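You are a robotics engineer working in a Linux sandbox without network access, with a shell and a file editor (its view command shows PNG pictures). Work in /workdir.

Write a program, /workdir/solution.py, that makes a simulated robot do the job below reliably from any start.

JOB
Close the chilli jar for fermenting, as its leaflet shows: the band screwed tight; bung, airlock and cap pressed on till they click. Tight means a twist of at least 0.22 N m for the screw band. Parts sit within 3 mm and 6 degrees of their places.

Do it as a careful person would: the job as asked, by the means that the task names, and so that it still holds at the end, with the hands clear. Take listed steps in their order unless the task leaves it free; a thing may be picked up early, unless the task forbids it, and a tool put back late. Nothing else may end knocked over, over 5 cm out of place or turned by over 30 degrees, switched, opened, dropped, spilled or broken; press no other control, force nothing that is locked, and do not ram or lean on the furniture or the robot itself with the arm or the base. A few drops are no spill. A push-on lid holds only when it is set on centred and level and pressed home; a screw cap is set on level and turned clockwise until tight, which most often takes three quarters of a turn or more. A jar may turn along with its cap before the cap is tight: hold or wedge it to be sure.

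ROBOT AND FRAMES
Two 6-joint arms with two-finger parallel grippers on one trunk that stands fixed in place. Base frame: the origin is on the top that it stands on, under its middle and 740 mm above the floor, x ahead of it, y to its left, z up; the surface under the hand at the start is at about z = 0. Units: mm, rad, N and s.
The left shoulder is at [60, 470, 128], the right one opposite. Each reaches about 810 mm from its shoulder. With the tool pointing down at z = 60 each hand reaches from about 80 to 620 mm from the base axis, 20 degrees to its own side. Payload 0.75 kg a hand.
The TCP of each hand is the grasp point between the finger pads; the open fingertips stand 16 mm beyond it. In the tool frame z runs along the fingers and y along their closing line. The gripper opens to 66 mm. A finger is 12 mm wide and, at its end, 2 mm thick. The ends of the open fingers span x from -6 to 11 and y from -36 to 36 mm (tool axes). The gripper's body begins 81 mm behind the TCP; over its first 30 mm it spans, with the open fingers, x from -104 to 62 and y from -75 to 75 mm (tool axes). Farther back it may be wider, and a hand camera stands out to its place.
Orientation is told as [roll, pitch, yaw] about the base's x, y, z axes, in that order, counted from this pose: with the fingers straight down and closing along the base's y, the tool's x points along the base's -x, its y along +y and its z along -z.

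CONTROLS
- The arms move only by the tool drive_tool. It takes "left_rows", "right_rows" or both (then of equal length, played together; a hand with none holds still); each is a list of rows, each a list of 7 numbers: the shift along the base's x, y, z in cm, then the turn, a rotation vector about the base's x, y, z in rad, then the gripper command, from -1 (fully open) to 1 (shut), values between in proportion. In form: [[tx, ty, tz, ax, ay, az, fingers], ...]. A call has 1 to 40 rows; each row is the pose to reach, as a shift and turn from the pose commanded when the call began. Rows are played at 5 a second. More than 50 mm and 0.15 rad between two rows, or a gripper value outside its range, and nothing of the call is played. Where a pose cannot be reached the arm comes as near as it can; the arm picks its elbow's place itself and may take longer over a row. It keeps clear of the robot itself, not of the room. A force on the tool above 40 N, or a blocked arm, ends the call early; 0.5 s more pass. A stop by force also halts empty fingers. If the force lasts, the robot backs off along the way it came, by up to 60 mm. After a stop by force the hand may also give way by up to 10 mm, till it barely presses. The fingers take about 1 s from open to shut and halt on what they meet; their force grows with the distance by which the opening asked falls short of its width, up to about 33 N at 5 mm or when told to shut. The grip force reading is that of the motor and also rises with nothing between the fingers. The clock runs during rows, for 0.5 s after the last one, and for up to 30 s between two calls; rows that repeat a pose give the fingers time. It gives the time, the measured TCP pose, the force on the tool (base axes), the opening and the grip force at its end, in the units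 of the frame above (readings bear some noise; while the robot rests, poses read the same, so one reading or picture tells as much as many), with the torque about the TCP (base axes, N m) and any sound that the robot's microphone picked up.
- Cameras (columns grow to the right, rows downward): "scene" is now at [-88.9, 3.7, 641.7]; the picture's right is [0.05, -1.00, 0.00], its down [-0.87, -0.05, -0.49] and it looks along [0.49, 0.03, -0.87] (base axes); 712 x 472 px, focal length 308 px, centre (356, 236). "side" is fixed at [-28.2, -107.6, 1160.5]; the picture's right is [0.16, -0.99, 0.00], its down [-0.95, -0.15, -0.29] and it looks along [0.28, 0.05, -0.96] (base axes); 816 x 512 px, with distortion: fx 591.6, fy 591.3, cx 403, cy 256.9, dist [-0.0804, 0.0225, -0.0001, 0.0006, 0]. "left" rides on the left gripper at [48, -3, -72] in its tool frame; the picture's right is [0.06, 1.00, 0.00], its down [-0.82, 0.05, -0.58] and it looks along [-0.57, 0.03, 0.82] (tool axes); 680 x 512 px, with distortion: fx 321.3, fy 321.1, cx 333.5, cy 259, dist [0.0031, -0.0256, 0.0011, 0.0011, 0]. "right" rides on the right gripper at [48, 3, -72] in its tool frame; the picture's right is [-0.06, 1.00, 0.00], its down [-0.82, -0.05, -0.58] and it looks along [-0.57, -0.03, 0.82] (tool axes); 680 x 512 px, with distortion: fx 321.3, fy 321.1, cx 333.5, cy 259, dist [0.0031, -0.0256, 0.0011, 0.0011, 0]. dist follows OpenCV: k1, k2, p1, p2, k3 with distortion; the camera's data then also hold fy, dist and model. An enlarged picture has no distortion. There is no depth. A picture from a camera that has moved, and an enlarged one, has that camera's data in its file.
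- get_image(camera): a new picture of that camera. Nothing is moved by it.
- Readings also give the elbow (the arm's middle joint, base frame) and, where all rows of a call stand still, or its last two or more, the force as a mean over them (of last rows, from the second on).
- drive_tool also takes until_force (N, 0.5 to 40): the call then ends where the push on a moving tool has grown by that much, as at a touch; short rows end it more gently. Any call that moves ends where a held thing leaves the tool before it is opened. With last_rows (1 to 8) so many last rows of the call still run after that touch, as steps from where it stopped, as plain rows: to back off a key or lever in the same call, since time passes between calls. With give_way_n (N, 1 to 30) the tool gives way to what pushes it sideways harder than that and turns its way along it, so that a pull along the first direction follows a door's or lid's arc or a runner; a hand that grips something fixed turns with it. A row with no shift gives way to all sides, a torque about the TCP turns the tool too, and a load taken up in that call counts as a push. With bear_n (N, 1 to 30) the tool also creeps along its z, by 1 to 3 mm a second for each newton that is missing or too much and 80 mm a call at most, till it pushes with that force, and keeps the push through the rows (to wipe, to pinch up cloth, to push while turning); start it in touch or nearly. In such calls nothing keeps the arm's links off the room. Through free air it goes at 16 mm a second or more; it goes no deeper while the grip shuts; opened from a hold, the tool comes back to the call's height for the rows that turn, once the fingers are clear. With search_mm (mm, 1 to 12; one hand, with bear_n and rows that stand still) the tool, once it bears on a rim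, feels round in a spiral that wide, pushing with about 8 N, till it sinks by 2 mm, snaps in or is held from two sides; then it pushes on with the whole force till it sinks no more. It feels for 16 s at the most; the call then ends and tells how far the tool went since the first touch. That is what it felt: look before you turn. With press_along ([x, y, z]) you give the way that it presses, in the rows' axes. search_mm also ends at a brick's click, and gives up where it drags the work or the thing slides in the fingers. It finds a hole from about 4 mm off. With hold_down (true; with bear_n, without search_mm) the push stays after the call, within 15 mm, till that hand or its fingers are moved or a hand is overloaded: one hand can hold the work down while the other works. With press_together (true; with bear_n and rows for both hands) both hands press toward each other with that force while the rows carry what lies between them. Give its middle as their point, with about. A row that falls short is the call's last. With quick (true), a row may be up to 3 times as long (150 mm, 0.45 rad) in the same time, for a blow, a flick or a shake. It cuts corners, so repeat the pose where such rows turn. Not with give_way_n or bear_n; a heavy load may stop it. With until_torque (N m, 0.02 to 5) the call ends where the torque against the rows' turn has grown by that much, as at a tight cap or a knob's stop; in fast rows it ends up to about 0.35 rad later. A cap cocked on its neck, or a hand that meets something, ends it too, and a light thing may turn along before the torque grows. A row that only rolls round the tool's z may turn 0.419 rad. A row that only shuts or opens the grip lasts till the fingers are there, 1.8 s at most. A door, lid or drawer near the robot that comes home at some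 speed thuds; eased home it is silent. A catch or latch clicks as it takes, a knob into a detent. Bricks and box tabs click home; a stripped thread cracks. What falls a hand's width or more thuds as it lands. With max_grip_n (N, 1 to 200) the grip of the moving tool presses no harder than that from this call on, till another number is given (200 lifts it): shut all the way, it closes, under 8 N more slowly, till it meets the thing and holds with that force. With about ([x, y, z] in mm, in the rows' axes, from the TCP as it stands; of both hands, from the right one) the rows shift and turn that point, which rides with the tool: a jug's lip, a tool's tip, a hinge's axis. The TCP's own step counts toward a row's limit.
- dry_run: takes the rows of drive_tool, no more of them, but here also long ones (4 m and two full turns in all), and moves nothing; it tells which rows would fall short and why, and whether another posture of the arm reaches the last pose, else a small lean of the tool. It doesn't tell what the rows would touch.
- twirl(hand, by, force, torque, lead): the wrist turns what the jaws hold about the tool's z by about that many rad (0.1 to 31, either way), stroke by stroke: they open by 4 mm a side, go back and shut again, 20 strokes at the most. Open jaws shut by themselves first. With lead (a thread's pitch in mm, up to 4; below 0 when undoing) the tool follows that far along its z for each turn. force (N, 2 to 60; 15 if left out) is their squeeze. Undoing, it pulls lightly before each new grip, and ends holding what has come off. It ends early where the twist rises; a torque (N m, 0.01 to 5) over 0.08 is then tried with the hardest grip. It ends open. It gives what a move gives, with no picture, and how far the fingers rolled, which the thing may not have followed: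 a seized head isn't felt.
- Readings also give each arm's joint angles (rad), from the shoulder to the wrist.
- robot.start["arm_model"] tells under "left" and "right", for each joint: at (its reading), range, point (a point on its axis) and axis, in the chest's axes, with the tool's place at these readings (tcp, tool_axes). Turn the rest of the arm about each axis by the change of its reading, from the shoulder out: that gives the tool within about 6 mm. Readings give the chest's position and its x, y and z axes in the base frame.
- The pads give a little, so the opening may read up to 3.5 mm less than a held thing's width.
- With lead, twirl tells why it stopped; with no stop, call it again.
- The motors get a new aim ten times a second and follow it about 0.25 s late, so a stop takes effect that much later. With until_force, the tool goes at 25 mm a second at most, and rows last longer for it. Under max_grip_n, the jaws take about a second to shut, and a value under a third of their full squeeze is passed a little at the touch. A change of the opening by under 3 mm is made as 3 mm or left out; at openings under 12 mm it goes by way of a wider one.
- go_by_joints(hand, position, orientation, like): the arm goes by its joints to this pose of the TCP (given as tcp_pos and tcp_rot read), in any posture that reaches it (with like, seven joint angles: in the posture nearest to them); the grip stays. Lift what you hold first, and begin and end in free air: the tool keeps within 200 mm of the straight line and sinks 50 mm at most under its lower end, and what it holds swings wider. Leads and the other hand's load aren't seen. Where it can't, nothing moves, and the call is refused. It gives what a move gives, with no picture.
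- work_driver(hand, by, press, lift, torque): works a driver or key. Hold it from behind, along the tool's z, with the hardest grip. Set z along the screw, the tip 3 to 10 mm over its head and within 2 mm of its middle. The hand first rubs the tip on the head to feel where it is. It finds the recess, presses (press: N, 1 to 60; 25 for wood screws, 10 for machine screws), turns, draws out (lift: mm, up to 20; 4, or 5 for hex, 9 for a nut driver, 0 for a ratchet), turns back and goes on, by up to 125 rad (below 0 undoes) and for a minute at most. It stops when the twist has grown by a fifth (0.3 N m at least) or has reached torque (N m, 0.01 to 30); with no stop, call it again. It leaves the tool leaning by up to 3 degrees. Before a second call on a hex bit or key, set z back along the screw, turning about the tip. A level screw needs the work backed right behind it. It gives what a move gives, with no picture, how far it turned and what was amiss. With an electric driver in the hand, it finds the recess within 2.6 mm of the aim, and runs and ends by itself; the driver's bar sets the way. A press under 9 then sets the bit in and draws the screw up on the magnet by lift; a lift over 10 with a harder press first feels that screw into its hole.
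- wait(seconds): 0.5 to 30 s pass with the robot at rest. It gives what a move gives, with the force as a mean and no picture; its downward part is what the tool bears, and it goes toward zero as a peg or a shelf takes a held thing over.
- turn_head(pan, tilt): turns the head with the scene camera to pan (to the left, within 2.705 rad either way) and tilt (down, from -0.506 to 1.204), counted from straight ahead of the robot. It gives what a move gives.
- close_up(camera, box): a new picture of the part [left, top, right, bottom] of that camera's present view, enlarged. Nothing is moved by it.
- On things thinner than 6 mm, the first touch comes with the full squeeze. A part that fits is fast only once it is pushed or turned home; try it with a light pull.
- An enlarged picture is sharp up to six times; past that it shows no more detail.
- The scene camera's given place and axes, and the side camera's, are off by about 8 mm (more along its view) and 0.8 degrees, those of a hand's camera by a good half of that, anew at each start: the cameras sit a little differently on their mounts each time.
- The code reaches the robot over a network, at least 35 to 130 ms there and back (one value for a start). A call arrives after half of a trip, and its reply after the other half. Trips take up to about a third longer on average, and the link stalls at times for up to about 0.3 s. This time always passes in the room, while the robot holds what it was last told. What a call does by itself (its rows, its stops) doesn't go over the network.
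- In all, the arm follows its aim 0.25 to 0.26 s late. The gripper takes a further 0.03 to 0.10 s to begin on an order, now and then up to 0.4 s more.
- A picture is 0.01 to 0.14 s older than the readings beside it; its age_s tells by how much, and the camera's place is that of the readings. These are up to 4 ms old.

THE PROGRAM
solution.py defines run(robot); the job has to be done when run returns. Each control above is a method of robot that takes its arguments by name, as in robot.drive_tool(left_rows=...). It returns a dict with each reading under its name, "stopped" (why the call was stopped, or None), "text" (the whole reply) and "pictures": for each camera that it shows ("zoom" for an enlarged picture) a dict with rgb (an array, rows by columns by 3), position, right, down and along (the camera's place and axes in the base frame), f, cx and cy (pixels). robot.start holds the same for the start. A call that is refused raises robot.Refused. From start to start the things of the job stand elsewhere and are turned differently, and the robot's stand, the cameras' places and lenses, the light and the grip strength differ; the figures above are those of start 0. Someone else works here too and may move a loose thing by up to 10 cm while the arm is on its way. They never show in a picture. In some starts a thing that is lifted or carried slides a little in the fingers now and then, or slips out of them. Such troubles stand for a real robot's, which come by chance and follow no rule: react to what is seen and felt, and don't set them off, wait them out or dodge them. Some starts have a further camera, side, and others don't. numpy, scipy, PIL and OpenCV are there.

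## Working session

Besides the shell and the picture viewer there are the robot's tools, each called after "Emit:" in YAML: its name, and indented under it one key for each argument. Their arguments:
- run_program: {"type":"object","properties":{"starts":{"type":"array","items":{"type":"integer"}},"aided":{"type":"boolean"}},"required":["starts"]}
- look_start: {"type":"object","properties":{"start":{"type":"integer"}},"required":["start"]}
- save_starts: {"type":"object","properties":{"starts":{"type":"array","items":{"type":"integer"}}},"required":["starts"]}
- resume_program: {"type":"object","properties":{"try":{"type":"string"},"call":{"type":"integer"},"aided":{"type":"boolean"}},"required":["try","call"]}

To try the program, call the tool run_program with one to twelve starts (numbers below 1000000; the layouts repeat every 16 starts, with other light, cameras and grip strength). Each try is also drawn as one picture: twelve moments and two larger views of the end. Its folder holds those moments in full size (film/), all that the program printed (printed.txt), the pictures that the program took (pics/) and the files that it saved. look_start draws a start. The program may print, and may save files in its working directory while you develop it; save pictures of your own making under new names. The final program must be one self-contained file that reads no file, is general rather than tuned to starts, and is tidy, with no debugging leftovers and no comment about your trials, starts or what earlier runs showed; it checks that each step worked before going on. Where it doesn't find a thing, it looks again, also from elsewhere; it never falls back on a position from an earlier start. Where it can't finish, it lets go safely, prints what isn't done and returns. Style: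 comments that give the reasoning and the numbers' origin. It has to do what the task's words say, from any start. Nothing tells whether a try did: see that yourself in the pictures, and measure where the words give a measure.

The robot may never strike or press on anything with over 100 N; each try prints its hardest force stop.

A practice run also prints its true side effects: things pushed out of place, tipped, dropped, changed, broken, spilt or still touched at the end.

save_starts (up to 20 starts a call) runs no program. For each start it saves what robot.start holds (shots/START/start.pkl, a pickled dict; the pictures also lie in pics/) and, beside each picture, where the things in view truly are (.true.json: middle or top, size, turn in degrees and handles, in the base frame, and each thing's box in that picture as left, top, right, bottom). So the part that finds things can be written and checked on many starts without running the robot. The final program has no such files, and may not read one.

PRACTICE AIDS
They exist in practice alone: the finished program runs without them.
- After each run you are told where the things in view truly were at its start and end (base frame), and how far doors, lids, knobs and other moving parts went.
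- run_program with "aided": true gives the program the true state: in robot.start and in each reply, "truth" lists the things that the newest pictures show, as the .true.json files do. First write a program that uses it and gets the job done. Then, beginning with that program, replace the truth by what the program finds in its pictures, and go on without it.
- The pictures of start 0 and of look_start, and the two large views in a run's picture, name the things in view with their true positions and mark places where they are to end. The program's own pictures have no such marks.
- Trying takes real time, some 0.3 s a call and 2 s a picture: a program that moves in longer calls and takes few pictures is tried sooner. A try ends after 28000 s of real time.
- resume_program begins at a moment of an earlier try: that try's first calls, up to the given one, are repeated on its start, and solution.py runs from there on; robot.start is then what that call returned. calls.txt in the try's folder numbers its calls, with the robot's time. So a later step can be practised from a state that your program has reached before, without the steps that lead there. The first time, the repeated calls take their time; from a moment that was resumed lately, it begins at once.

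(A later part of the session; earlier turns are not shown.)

View /workdir/tmp/a.png

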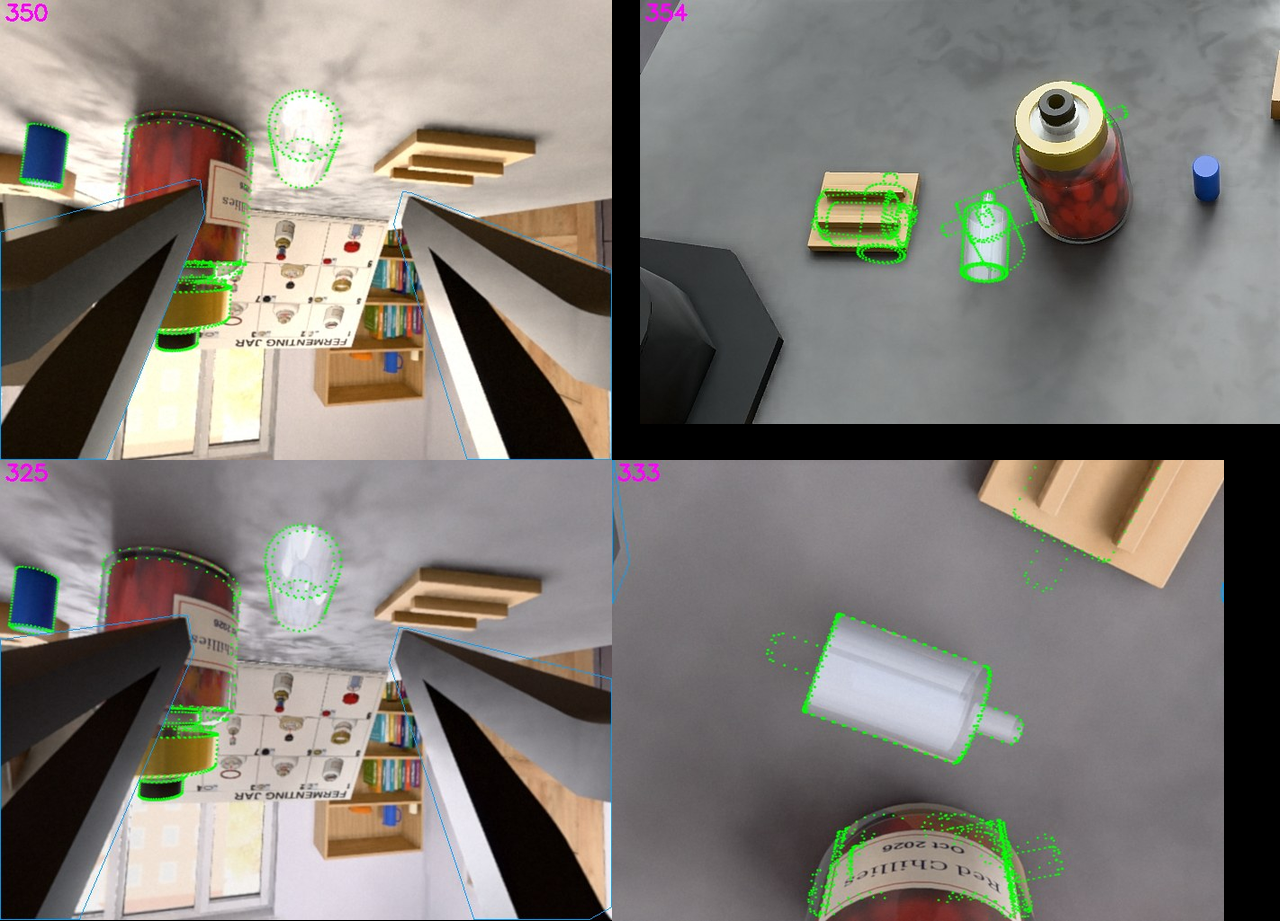

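```bash
cd /workdir && grep -n "likeness\|doubt\|mistaken" src/*.py && sed -n 1,200p src/h_hands.py
```

```text
src/c_vision.py:154:    Rings that lie close together are easily mistaken for each other, so many first guesses
src/c_vision.py:195:    sigma is the guess's doubt: along the shape's x, y, z, then about its x, y (and z, if that shows).
src/c_vision.py:266:def likeness(view, shape, T):
src/c_vision.py:286:    """All plausible finds of the part, resting with its axis at one of these slopes, as (likeness, Fit)."""
src/c_vision.py:298:                    yield likeness(view, shape, found.pose), found
src/d_survey.py:16:        self.doubt = {'scene': self.HEAD_MOUNT, **{side: self.HAND_MOUNT + self.ARM for side in chains}}
src/d_survey.py:17:        self.flaws = {camera: np.zeros(len(doubt)) for camera, doubt in self.doubt.items()}
src/d_survey.py:18:        self.sightings = {camera: [] for camera in self.doubt}
src/d_survey.py:21:        self.ends = np.cumsum([0] + [len(doubt) for doubt in self.doubt.values()])
src/d_survey.py:41:    def new_mark(self, origin, doubt):
src/d_survey.py:42:        """A landmark within this doubt of the origin in x and y, and within 0.3 mm of its level."""
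src/d_survey.py:44:        self.priors.append([origin, [doubt, doubt, 0.3]])
src/d_survey.py:49:        """Note a sighting; its doubt is widened by what the shapes and the arm's model leave out."""
src/d_survey.py:52:        doubt = inv(found.sureness) + np.diag([0.2 ** 2 + (0.001 * norm(sight)) ** 2] * 3 + [0.008 ** 2] * 2)
src/d_survey.py:53:        doubt[:3, :3] += np.outer(sight, sight) * (0.004 + 0.25 * norm(sight) / view.f / radius) ** 2
src/d_survey.py:54:        self.sightings[view.camera].append((view.stance, mark, seen, inv(np.linalg.cholesky(doubt))))
src/d_survey.py:57:        doubt = inv(found.sureness) + np.diag([0.25 ** 2] * 3 + [0.008 ** 2] * 3)
src/d_survey.py:58:        self.fingers[view.camera].append((inv(view.pose) @ found.pose, inv(np.linalg.cholesky(doubt))))
src/d_survey.py:61:        """Each sighting's misfit in units of its doubt, padded to six numbers."""
src/d_survey.py:75:        """How many of this hand's sightings agree with the rest, less those that are over 4.5 times their doubt off."""
src/d_survey.py:86:        stiffness = np.concatenate([*self.doubt.values(), priors[:, 1].ravel()]) ** -2.0
src/g_bench.py:41:        self.former, self.mistaken = None, []  # its last known spot; spots where it turned out not to be
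src/g_bench.py:157:    def set_down(self, thing, T, level, doubt=300):
src/g_bench.py:162:            thing.mark = self.survey.new_mark(thing.former + Z * level, doubt)
src/g_bench.py:168:        self.set_down(self.jar, self.jar.pose, 0, doubt=2)
src/g_bench.py:174:    def doubt(self, thing):
src/g_bench.py:175:        thing.mistaken.append(thing.middle)
src/g_bench.py:207:        if found.share > 0.2 and (found.support > 0.25 or likeness(view, thing.shape, found.pose) > 0.2):
src/g_bench.py:250:                self.set_down(thing, self.settled(thing, found), thing.level, doubt=3)
src/g_bench.py:265:        doubt = 6 + view.f / view.scale(middle) ** 2 / shape.radius  # a pixel of its radius is so much in depth
src/g_bench.py:272:                if view.camera != 'scene' and (leans or doubt < middle[2] - lift - level < 50):
src/g_bench.py:292:        """Note a part that shows on the jar with this likeness at least, in its seat or perched askew.
src/g_bench.py:303:            if found.share and (likeness(view, shape, found.pose) > least or found.support > 0.5):
src/g_bench.py:305:                log('CHECK', thing.name, off, np.degrees(angle(found.pose[:3, 2], Z)), thing.proud, likeness(view, shape, found.pose))
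src/g_bench.py:319:        # True finds have a likeness of 0.4 (the glass jar) to 0.9. What is unusual ranks lower: an odd way of
src/g_bench.py:332:                        mistakes = sum(norm((middle - spot)[:2]) < 35 for spot in thing.mistaken)
src/h_hands.py:139:        """Make sure from near by that a doubtful find is the part, and of how it lies."""
src/h_hands.py:146:                thing.mistaken.append(spot)
src/h_hands.py:153:        if not found or likeness(view, thing.shape, found.pose) < 0.12:
src/h_hands.py:154:            (bench.forget if thing is bench.jar else bench.doubt)(thing)  # only a part may have been a shadow
src/h_hands.py:290:        self.bench.set_down(thing, rest, 0, doubt=3)
src/i_job.py:62:                self.bench.doubt(thing)
# ---------------------------------------------------------------- looking, picking and putting down

class Hands:
    """Both arms at the bench. One works at a time; the other waits above its own side."""

    def __init__(self, robot):
        self.robot, start = robot, robot.start
        sides = ('left', 'right')
        chains = {side: Chain(start['arm_model'][side], np.array(start['chest position'])) for side in sides}
        mounts = {side: inv(tool_reading(start, side)) @ camera_pose(start['pictures'][side]) for side in sides}
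        self.survey = Survey(chains, mounts)
        self.arms = [Arm(robot, side, self.survey) for side in sides]
        self.bench = Bench(self.survey, self.arms)
        robot.turn_head(pan=0.15, tilt=1.1)  # the table between the arms fills the picture
        self.head = robot.get_image(camera='scene')['pictures']['scene']

    # ---- getting about

    def travel(self, arm, T):
        """Go by way of the air above the jar; before coming down near it, see that it is still in its place."""
        jar = self.bench.jar
        *over, goal = self.bench.room().route(arm, self.survey.joints(arm.side, T))
        if jar.pose is not None and norm((T - jar.pose)[:2, 3]) < 280 and arm.chain.tool(over[-1])[2, 3] > T[2, 3] + 25:
            arm.travel(over)
            over, view = [], self.head_view(jar.corners(margin=60))
            if view.shows(jar.corners(), jar.shape).mean() > 0.7:
                self.measure(view, jar)
        arm.travel([*over, goal])

    def park(self, arm):
        T = pose(DOWNWARD, arm.chain.shoulder + [240, 0, 190])
        if norm(arm.tool[:3, 3] - T[:3, 3]) > 60:
            self.travel(arm, T)

    def use(self, arm):
        for other in self.arms:
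            if other is not arm:
                self.park(other)

    def calibrate(self, arm):
        """Look at the parts from differently turned and leaned poses, then at the hand's own fingers."""
        self.use(arm)
        arm.open_to(66)
        spots = np.array([thing.middle for thing in self.bench.standing() if thing.mark is not None])
        near = spots[np.argsort(norm(spots - arm.chain.shoulder, axis=1))[:5]]
        aim = (near.mean(0) + spots[0]) / 2 * [1, 1, 0]  # the first is the jar, where precision counts most
        out = unit((aim - arm.chain.shoulder) * [1, 1, 0])
        for yaw, lean in np.roll([(-1.5, 0.15), (0, -0.3), (0, 0.15), (1.5, 0.15)], len(arm.mishaps), axis=0):
            R = rot(Z * (np.arctan2(out[1], out[0]) + yaw)) @ rot(Y * lean) @ DOWNWARD
            sightline = R @ unit([-0.35, 0, 1])
            poses = np.array([pose(R, aim + sightline * height / sightline[2] - R @ HAND_CAMERA - out * nearer)
                              for nearer in (0, 30, -30, 60, -60, 90, -90, 130, -130, 180, 240) for height in (250, 290, 330)])
            q = self.survey.joints(arm.side, poses)
            good = (arm.chain.spare(q) > 0.05) & (self.bench.room().clearance(arm, q, 66) > 40)
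            if good.any():
                self.travel(arm, poses[good.argmax()])
                self.bench.sight(arm.look())
        arm.open_to(30)
        fingers = Fingers(arm.width)
        view = arm.look(apply(arm.tool, fingers.edges(None)[0] * [1.2, 1.2, 1] + Z * 4))
        view.blocked[:] = 0
        found = fit(view, fingers, slide(view, fingers, arm.tool, 5)[1], [2.5] * 3 + [0.02] * 3)
        # Sound sightings agree nearly all, a dozen or more; a landmark that has been moved leads the rest astray.
        sound = found.support > 0.35 and self.survey.accord(arm.side) >= 5
        if sound:
            self.survey.add_fingers(view, found)
        else:
            self.survey.unlearn(arm.side)
        self.bench.adjust(view)
        self.bench.take_stock(self.head_views(TILES))
        if not sound:
            raise Trouble("the %s hand's pictures do not agree" % arm.side)
        return True

    def lookout(self, arm, spot, distances=(220, 280, 350, 450)):
        """Cost and tool pose for a look at this spot from above, well clear of everything."""
        options = [(distance / 100 + 2 * abs(lean - 0.3), R, distance) for distance in distances for lean in (0.3, 0.55, 0, -0.3)
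                   for R in SPINS[::2, :3, :3] @ rot(Y * lean) @ DOWNWARD]
        poses = np.array([pose(R, spot - R @ (HAND_CAMERA + unit([-0.6, 0, 0.8]) * distance)) for _, R, distance in options])
        q = self.survey.joints(arm.side, poses)
        room, eyes = self.bench.room(), apply(poses, HAND_CAMERA[None])
        sightlines = spot + (eyes - spot) * np.linspace(0.25, 1, 12)[:, None]
        good = (arm.chain.spare(q) > 0.05) & (room.clearance(arm, q, 66) > 35) & (poses[:, 2, 3] > room.overhead)
        cost = np.array([option[0] for option in options]) + 0.3 * np.abs(q - arm.q).sum(1)
        cost += 3 * (room.gap(sightlines, np.full(12, 10.0)) < 0)
        return np.where(good, cost, np.inf).min(), poses[np.where(good, cost, np.inf).argmin()]

    def look_down(self, spot):
        """Bring the handiest free arm's camera over this spot."""
        cost, T, arm = min(((*self.lookout(arm, spot), arm) for arm in self.arms if not arm.held), key=lambda each: each[0])
        if cost < np.inf:
            self.use(arm)
            arm.open_to(66)
            self.travel(arm, T)
            return arm

    # ---- finding

    def head_view(self, points):
        """An enlarged picture of these points from the head, with the arms marked as blocked."""
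        box = frame_box(self.head, View(self.head, 'scene', None).project(points))
        picture = self.robot.close_up(camera='scene', box=box)['pictures']['zoom']
        view = self.bench.furnish(View(picture, 'scene', camera_pose(picture)))
        for arm in self.arms:
            for centre, radius in zip(*arm_balls(arm, arm.q, arm.width, arm.load)):
                pixel = np.clip(view.project(centre), -9999, 9999).astype(int).tolist()
                cv2.circle(view.blocked, pixel, int(min((radius + 8) * view.scale(centre), 999)), 1, -1)
        return view

    def head_views(self, spots):
        """Pictures of 310 x 370 mm of the table around each spot, with the arms out of the way."""
        for arm in self.arms:
            self.park(arm)
        return [self.head_view(np.array(list(itertools.product((x - 155, x + 155), (y - 185, y + 185), [20]))))
                for x, y in spots]

    def find(self, thing):
        """Search ever more widely for a thing whose place is not known, and look at it from near by."""
        def in_views(views, **limits):
            return self.bench.recognise(views, thing, **limits) and self.inspect(thing)

        def from_hand(spot):
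            arm = self.look_down(np.r_[spot, 0])
            return arm and in_views([arm.look()])

        last = [] if thing.former is None else [thing.former[:2]]
        if not (last and in_views(self.head_views(last), reach=150, least=0.2) or in_views(self.head_views(TILES))
                or thing.carried and self.find_on_jar(thing) or any(map(from_hand, last + TILES))):
            raise Trouble('the %s is nowhere to be seen' % thing.name)

    def find_on_jar(self, thing):
        """A part that has left the fingers may have come down on the jar."""
        jar = self.bench.jar
        arm = self.look_down(jar.pose[:3, 3] + Z * thing.part.rim)
        view = arm and arm.look(jar.corners(margin=35))
        return arm and self.bench.on_jar(view, thing, self.measure(view, jar), 0.4)

    def inspect(self, thing):
        """Make sure from near by that a doubtful find is the part, and of how it lies."""
        arm = not thing.sure and self.look_down(thing.middle)
        if arm:
            spot, view = thing.middle, arm.look(thing.corners(margin=35))
            self.bench.sight(view)
            self.bench.forget(thing)
            if not self.bench.recognise([view], thing, 70):
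                thing.mistaken.append(spot)
        return thing.pose is not None

    def measure(self, view, thing, slack=3.0):
        """The thing's pose in this view; if it is not where it was, it is noted as moved."""
        bench = self.bench
        found = bench.sight(view).get(thing) or bench.track(view, thing, slack)
        if not found or likeness(view, thing.shape, found.pose) < 0.12:
            (bench.forget if thing is bench.jar else bench.doubt)(thing)  # only a part may have been a shadow
            raise Trouble('the %s is not where it was' % thing.name)
        return bench.settled(thing, found)

    # ---- choosing hand and grasp

    def cheapest(self, arm, stations, width, room, handicap=0):
        """Cost and first pose of the best of several alternatives; stations are the tool poses that each passes."""
        q = self.survey.joints(arm.side, np.array(stations))
        spare = arm.chain.spare(q).min(0)
        cost = np.full(len(spare), np.inf)
        good = spare > 0.02
        if good.any():
            gap = room.clearance(arm, q[:, good], width).min(0)
            cost[good] = np.where(gap > 2, 30 / np.maximum(gap, 1), np.inf) + 0.3 / (spare[good] + 0.1)
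            cost[good] += 0.25 * np.abs(q[0, good, 5]) + 0.5 * np.abs(q[0, good, 3])
            # What has gone wrong once is tried another way.
            cost += handicap + 2 * sum(norm(q[0] - mishap, axis=1) < 0.5 for mishap in arm.mishaps)
        return cost.min(), stations[0][cost.argmin()]

    def grasps(self, thing, T):
        """The ways to take the thing at the pose T: for each arm and each lean of the tool to its axis, the best."""
        bench, part = self.bench, thing.part
        room = bench.room(thing, *([bench.jar, *bench.fitted()] if thing.aloft else []))
        slope = np.degrees(angle(T[:3, 2], Z))
        level = T[2, 3] - thing.shape.depth(np.radians(slope))
        # The fingers close along a level line, or 15 degrees off it if the hand is in a tight spot.
        slant = np.abs((T @ SPINS)[:, 2, 1])
        starts, handicap = (T @ SPINS)[slant < 0.3], 15 * slant[slant < 0.3]
        for arm, lean in itertools.product(self.arms, range(-180, 180, 10)):
            R = rot(Y * np.radians(lean)) @ DOWNWARD
            if slope < 30 and abs(lean) <= part.lean:
                width, tip = part.width, Z * (part.grip + 0.06 * abs(lean))
                tip = tip + Y * (thing.shape.radius - width / 2) * (thing.name == 'seal')
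            elif part.waist and abs(abs(lean) - slope) < 55:
                width, tip = part.waist[1], Z * part.waist[0] + R[:, 2] * min(thing.shape.height / 5, 6)
                # The fingertip is 10 mm wide; leaning, its corner has to stay off the table.
                low = apply(T, tip[None])[0, 2] - level - 5 * np.sin(np.radians(abs(abs(lean) - slope)))
                tip = tip - R[:, 2] * max(1.5 - low, 0)
            else:
                continue
            # The band will turn with the wrist, so its axis is the tool's own.
            hold = inv(pose(R, tip - R @ (TIP * (Z if thing.name == 'band' else 1))))
            tools = starts @ inv(hold)
            stations = [tools, tools @ pose(origin=-Z * 70), shifted(tools, Z * 35)]
            cost, tool = self.cheapest(arm, stations, opening(width), room, handicap)
            if cost < np.inf:
```

```bash
cd /workdir && sed -n 185,302p src/c_vision.py && sed -n 150,345p src/g_bench.py
```

```text
    return motion[best], weight[best].mean(), normal[best]


Fit = namedtuple('Fit', 'pose support sureness share')
NO_FIT = Fit(None, 0.0, None, 0.0)


def fit(view, shape, guess, sigma):
    """Fit the shape's edges, from a guess that is within some 4 mm in the picture.

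    sigma is the guess's doubt: along the shape's x, y, z, then about its x, y (and z, if that shows).
    The Fit holds the pose, the mean edge strength under the outline (0 .. 1), the information
    matrix of the pose in the same terms as sigma, and the share of the outline that is in view.
    """
    n, T = len(sigma), guess
    stiffness = np.diag(1 / np.square(sigma))
    scale = view.scale(apply(T, shape.middle[None])[0])
    for spread, tries in ((max(2 * scale, 2), 120), (max(0.7 * scale, 1), 50), (1, 1)):
        points, pixels, normals = outline(view, shape, T)
        if len(points) < 20:
            return NO_FIT
        motions = [points + 0.01 * e for e in (X, Y, Z)] + [points + 0.01 * np.cross(e / 100, points) for e in (X, Y, Z)]
        slopes = np.stack([((view.project(apply(T, p)) - pixels) * normals).sum(1) for p in motions], 1)
        slopes = (slopes * [100, 100, 100, 1e4, 1e4, 1e4])[:, :n]
        back = inv(T) @ guess
        pull = np.r_[back[:3, 3], rotvec(back[:3, :3])][:n]
        motion, support, sureness = snap(slopes, view.contrast(pixels, normals, int(3 * spread) + 5),
                                         stiffness, pull, spread, tries)
        T = T @ pose(rot(np.r_[motion[3:], 0][:3]), motion[:3])
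    return Fit(T, support, sureness, in_view(view, shape, T))


# ---------------------------------------------------------------- finding a part anywhere

# The table within the arms' reach, as a grid of 2 mm cells.
CELL = 2.0
GRID = np.stack(np.meshgrid(np.arange(-60, 560, CELL), np.arange(-420, 620, CELL), [0], indexing='ij'), -1)[:, :, 0]


def cell(points):
    index = np.round((points[..., :2] - GRID[0, 0, :2]) / CELL).astype(int)
    return tuple(np.moveaxis(np.clip(index, 0, np.array(GRID.shape[:2]) - 1), -1, 0))


def from_above(view, values, height):
    """Values given for each pixel, laid out on the grid as they lie at this height; 0 out of view."""
    pixels = view.project(GRID + Z * height).astype(np.float32)
    return cv2.remap((values * (view.blocked == 0)).astype(np.float32), pixels[..., 0], pixels[..., 1], cv2.INTER_LINEAR)


def peaks(score, count, least, apart):
    """The places on the grid with the highest scores, this many mm apart."""
    for _ in range(count):
        best = np.unravel_index(score.argmax(), score.shape)
        if score[best] < least:
            return
        yield GRID[best]
        score = score * (norm(GRID - GRID[best], axis=-1) >= apart)


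def blobs(view, shape, area):
    """The places in the area (a mask on the grid) where a patch of the shape's size and colour stands out most."""
    plan = from_above(view, view.tint(shape.colour), max(shape.height * 0.4, 10))
    n = int(0.9 * shape.radius / CELL)
    disc = cv2.getStructuringElement(cv2.MORPH_ELLIPSE, (2 * n + 1, 2 * n + 1)).astype(np.float32)
    if shape.inside[:, :2].std() * np.sqrt(2) > 0.8 * shape.radius:
        disc = cv2.circle(disc, (n, n), int(0.6 * n), 0, -1)  # a ring
    score = (cv2.filter2D(plan, -1, disc / disc.sum()) - 0.9 * cv2.GaussianBlur(plan, (0, 0), 1.3 * n)) * area
    # Shadows are black, too, and glare is white, so more places are tried for those colours.
    return peaks(score, 9 if shape.colour in ('black', 'white') else 5, 0.04, shape.radius + 4)


def agreement(view, shape, T):
    """The outline's pixels, and how well the picture's edges run along it at each (-1 .. 1)."""
    _, pixels, normals = outline(view, shape, T)
    column, row = np.round(pixels).astype(int).T
    cos2, sin2 = view.field(max(1.5, round(view.scale(T[:3, 3]) / 3)))[:, row, column]
    a, b = normals.T
    return pixels, cos2 * (a * a - b * b) + sin2 * 2 * a * b


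def likeness(view, shape, T):
    """How well the picture bears out the part at this pose: its edges' directions, and its colour."""
    pixels, edges = agreement(view, shape, T)
    if len(pixels) < 20:
        return 0.0
    # The colour has to end at the outline: it is compared with a hem 4 mm outside.
    hull = cv2.convexHull(pixels.astype(np.float32))[:, 0]
    hem = np.linspace(hull, np.roll(hull, 1, 0), 4, endpoint=False).reshape(-1, 2)
    length = np.tile(norm(hull - np.roll(hull, 1, 0), axis=1), 4)
    hem += unit(hem - hull.mean(0)) * 4 * view.scale(T[:3, 3])
    column, row = np.clip(np.round(hem), 0, view.size - 1).astype(int).T
    tints = []
    for colour, points in shape.patches(apply(inv(T), view.eye[None])[0]):
        points = apply(T, points)[view.shows(apply(T, points), shape)]
        if len(points) >= 15:
            tints.append(view.tint_at(colour, points).mean() - np.average(view.tint(colour)[row, column], weights=length))
    return edges.mean() * np.clip(0.2 + 1.3 * max(tints, default=0.3), 0.1, 1.0)


def search(view, shape, area, slopes):
    """All plausible finds of the part, resting with its axis at one of these slopes, as (likeness, Fit)."""
    axes = directions(slopes, 24)
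    for spot in blobs(view, shape, area):
        tried = [slide(view, shape, shape.resting(axis, spot), max(0.35 * shape.span, 18)) for axis in axes]
        tried.sort(key=lambda each: -each[0])
        for match, T in tried[:4]:
            if match > 0.2 and match > 0.75 * tried[0][0]:
                depth = 8 + 4 * (view.camera != 'scene')
                # One that lies may point any way; one that leans may do so by any slope, too.
                turns = [0.02] * 2 if abs(T[2, 2]) > 0.99 else [0.15] * 2 if T[2, 2] > 0.9 else [0.15, 0.02]
                found = fit(view, shape, T, [depth] * 3 + turns)
                if found.share > 0.45:
                    yield likeness(view, shape, found.pose), found


                self.aids = [(*thing.middle[:2], 46, RAILS)]
        if T is not None:
            self.aids += [(*(T[:2, 3] + step * T[:2, 0]), 31, 26) for step in (-44, -15, 15, 44)]
            self.spots += [T[:2, 3] + [85, 0], T[:2, 3] - [0, 100]]

    # ---- keeping the record

    def set_down(self, thing, T, level, doubt=300):
        """Note a thing's new place; one that stands upright on a known level serves as a landmark."""
        thing.pose, thing.level, thing.mark, thing.former = T, level, None, T[:3, 3] * [1, 1, 0]
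        thing.perched, thing.proud = level is None, None
        if T[2, 2] > 0.99 and not thing.perched:
            thing.mark = self.survey.new_mark(thing.former + Z * level, doubt)
        self.restack()

    def seat(self, thing, proud):
        """Note a part in its seat. The jar slides easily, so after each touch it counts as a new landmark."""
        thing.proud, thing.perched = proud, False
        self.set_down(self.jar, self.jar.pose, 0, doubt=2)

    def forget(self, thing):
        thing.pose, thing.mark, thing.proud, thing.perched = None, None, None, False
        self.restack()

    def doubt(self, thing):
        thing.mistaken.append(thing.middle)
        self.forget(thing)

    def restack(self):
        self.jar.shape = Stack([(thing.shape, thing.part.seat + thing.proud) for thing in self.fitted()])
        for thing in self.fitted():
            thing.pose = None if self.jar.pose is None else shifted(self.jar.pose, Z * (thing.part.seat + thing.proud))

    def adjust(self, view):
        self.survey.adjust()
        for thing in self.things.values():
            if thing.mark is not None:
                thing.pose = pose(origin=self.survey.marks[thing.mark])
        self.restack()
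        self.furnish(view)

    def furnish(self, view):
        view.pose = self.survey.camera(view.camera, view.stance)
        view.solids = [(thing.shape, thing.pose) for thing in self.standing()]
        view.solids += [(arm.held.shape, arm.tool @ arm.hold) for arm in self.arms if arm.held]
        if self.jar.pose is not None:
            view.solids.append((FILLING, self.jar.pose))
        return view

    # ---- measuring what is known

    def track(self, view, thing, slack=3.0):
        """Measure a thing near the place where it is expected."""
        scatter = self.survey.scatter(view, thing.middle, thing.mark)
        T = slide(view, thing.shape, thing.pose, min(3 * scatter + slack, 45))[1]
        found = fit(view, thing.shape, T, [scatter + 3] * 3 + [0.05 if abs(T[2, 2]) > 0.9 else 0.1] * 2)
        # The clear airlock has faint edges on the mat, but their directions still tell.
        if found.share > 0.2 and (found.support > 0.25 or likeness(view, thing.shape, found.pose) > 0.2):
            return found

    def sight(self, view):
        """Measure every landmark in the view, the largest first, as each narrows the search for the next."""
        self.furnish(view)
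        seen = {}
        marks = [thing for thing in self.standing() if thing.mark is not None
                 and view.shows(thing.corners(), thing.shape).mean() > 0.5]
        for thing in sorted(marks, key=lambda thing: -thing.shape.span * view.scale(thing.middle)):
            found = thing.shape.span * view.scale(thing.middle) > 25 and self.track(view, thing)
            if found:
                seen[thing] = inv(view.pose) @ found.pose, found
                self.survey.add(view, thing.mark, found, thing.shape.radius)
                self.adjust(view)
        return {thing: found._replace(pose=view.pose @ local) for thing, (local, found) in seen.items()}

    def settled(self, thing, found):
        """A fitted pose, drawn toward the known level and slope of the thing at rest."""
        T = found.pose
        if thing.perched:
            return T
        axis = T[:3, 2]
        want = thing.at_rest(axis)
        height = thing.level + thing.shape.depth(angle(want, Z))
        rows, pulls = [np.r_[T[2, :3], 0, 0] / 0.6], [(height - T[2, 3]) / 0.6]
        for about in (X, Y) if abs(want[2]) > 0.9 else [unit(np.cross(Z, axis))]:
            rows.append(np.r_[0, 0, 0, about @ T[:3, :2]] / 0.006)
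            pulls.append(about @ swing(axis, want) / 0.006)
        rows = np.array(rows)
        step = np.linalg.solve(found.sureness + rows.T @ rows, rows.T @ pulls)
        return T @ pose(rot(np.r_[step[3:], 0]), step[:3])

    def turned_over(self, view, thing, T):
        """Note the thing end for end, if that explains more of the picture's edges than T does."""
        # One that stands is turned on the spot; one that lies about its widest stretch, which is what a wrong fit has hit.
        radii, heights = thing.shape.section.T
        wide = heights if abs(T[2, 2]) > 0.9 else heights[radii > 0.9 * thing.shape.radius]
        other = T @ pose(DOWNWARD, Z * (wide.min() + wide.max()))
        if not thing.perched and np.allclose(thing.at_rest(other[:3, 2]), other[:3, 2], atol=0.2):
            found = fit(view, thing.shape, slide(view, thing.shape, other, 8)[1], [3] * 3 + [0.05] * 2)
            # An edge in the right place agrees by 0.7 or so, one in the wrong place by 0.
            if found.share and np.subtract(*[(agreement(view, thing.shape, P)[1] - 0.25).sum() for P in (found.pose, T)]) > 10:
                self.set_down(thing, self.settled(thing, found), thing.level, doubt=3)
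                return True
        return False

    # ---- finding what is not

    def grounded(self, view, thing, T):
        """Slide a fitted pose along the line of sight till something bears it; return that pose and level.

        A thing that leans has no level, nor has one that a hand sees well above all that is known to be there.
        """
        shape, middle = thing.shape, apply(T, thing.shape.middle[None])[0]
        leans = angle(T[:3, 2], thing.at_rest(T[:3, 2])) > 0.2
        axis = T[:3, 2] if leans else thing.at_rest(T[:3, 2])
        lift = shape.depth(angle(axis, Z)) + axis[2] * shape.height / 2
        doubt = 6 + view.f / view.scale(middle) ** 2 / shape.radius  # a pixel of its radius is so much in depth
        posts = np.array([(0, 0, 9999, 0), *((x, y, radius - 9, top) for x, y, radius, top in self.aids),
                          *(post for other in self.standing(thing) if other.level == 0 for post in other.posts())])
        for level in sorted(set(posts[posts[:, 3] < 50, 3]), key=lambda level: abs(level + lift - middle[2])):
            spot = view.on_level(view.project(middle), level + lift) - Z * lift
            under = norm(posts[:, :2] - spot[:2], axis=1) < posts[:, 2] + 0.3 * shape.radius
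            if posts[under, 3].max() == level:
                if view.camera != 'scene' and (leans or doubt < middle[2] - lift - level < 50):
                    return T, None
                return shape.resting(axis, spot), None if leans else level
        return None, None

    def take_stock(self, views):
        """See which landmarks are still in their places, and look for everything else."""
        seen = [thing for view in views for thing in self.sight(view)]
        for thing in self.standing(*seen):
            if thing.mark is not None:
                self.forget(thing)
        self.find_holder(views)
        # The large things first, as small ones may lie on them; of the white ones, which look alike, the plain finds.
        for wary in (True, False):
            for thing in sorted(self.things.values(), key=lambda thing: -thing.shape.radius):
                white = thing.shape.colour == 'white'
                if thing.pose is None and (wary or white):
                    self.recognise(views, thing, plainly=wary and white)

    def on_jar(self, view, thing, jar, least):
        """Note a part that shows on the jar with this likeness at least, in its seat or perched askew.

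        One that was set there is sought in its seat, one that was lost in any pose.
        """
        part, shape, foot = thing.part, thing.shape, jar[:3, 3]
        guesses = [(pose(origin=foot + Z * (part.seat + (thing.proud or 0))), 6)]
        if thing.pose is None:
            guesses += [(shape.resting(axis, foot + Z * part.rim), 30) for axis in directions([LEANING, *thing.slopes], 8)]
        for T, reach in guesses:
            found = fit(view, shape, slide(view, shape, T, reach)[1], [3, 3, 4, 0.1, 0.1])
            # Over the red filling a colour may not stand out; the jar's own edges give a support of 0.4 at most.
            if found.share and (likeness(view, shape, found.pose) > least or found.support > 0.5):
                off = apply(inv(jar) @ found.pose, shape.middle[None])[0] - shape.middle - Z * part.seat
                log('CHECK', thing.name, off, np.degrees(angle(found.pose[:3, 2], Z)), thing.proud, likeness(view, shape, found.pose))
                # What has yet to be pressed or screwed home stands up to 8 mm proud.
                if norm(off[:2]) > part.slack or angle(found.pose[:3, 2], Z) > 0.12 or off[2] > 5 + 7 * bool(part.tips):
                    self.set_down(thing, found.pose, None)
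                elif thing.proud is None:
                    self.seat(thing, max(off[2], 0) * bool(part.tips))
                return True
        return False

    def recognise(self, views, thing, reach=np.inf, least=-np.inf, plainly=False):
        """Look for the thing within this reach of its last known spot, and note the best find if it ranks above least."""
        area = self.open if thing.former is None else self.open & (norm(GRID - thing.former, axis=-1) < reach)
        alike = [other for other in self.standing(*self.fitted()) if other.shape.colour == thing.shape.colour]
        finds = []
        # True finds have a likeness of 0.4 (the glass jar) to 0.9. What is unusual ranks lower: an odd way of
        # lying (one that fell may also lean), lying on another thing, far out from the others, or where it was not.
        for slopes, handicap in [(thing.slopes[:1], 0), (thing.slopes[1:] + [LEANING] * thing.carried, 0.12)][:2 - plainly]:
            for view in views if slopes and not any(find[0] > 0.5 for find in finds) else []:
                for score, found in search(self.furnish(view), thing.shape, area, slopes):
                    T, level = self.grounded(view, thing, found.pose)
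                    if T is None or score < (0.55 if plainly else 0.33):
                        continue
                    middle = apply(T, thing.shape.middle[None])[0]
                    score -= handicap + 0.2 * (level != 0) + norm(middle[:2] - np.clip(middle[:2], *self.extent())) / 500
                    # A find on a thing of the same colour is that thing, unless this one may have fallen on its edge.
                    apart = min((norm((middle - other.middle)[:2]) - other.shape.radius for other in alike), default=np.inf)
                    if score > 0.15 and apart > (-5 if thing.carried else 5):
                        mistakes = sum(norm((middle - spot)[:2]) < 35 for spot in thing.mistaken)
                        finds.append((score - 0.3 * mistakes, view, found, T, level))
        if not any(find[0] > least for find in finds):
            return False
        score, view, found, T, level = max(finds, key=lambda find: find[0])
        if thing.name == 'seal' and not (level or thing.carried) and view.tint_at('wood', thing.corners(T, -10)).mean() > 0.3:
            self.aids.append((*view.on_level(view.project(T[:3, 3]), RAILS)[:2], 46, RAILS))
            T, level = self.grounded(view, thing, found.pose)
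        self.set_down(thing, T, level)
        thing.sure = score > 0.7 or thing is self.jar or view.camera != 'scene'
        if thing.sure:
            self.spots.append(thing.middle[:2])
        if thing.mark is not None:
            self.survey.add(view, thing.mark, found, thing.shape.radius)
```

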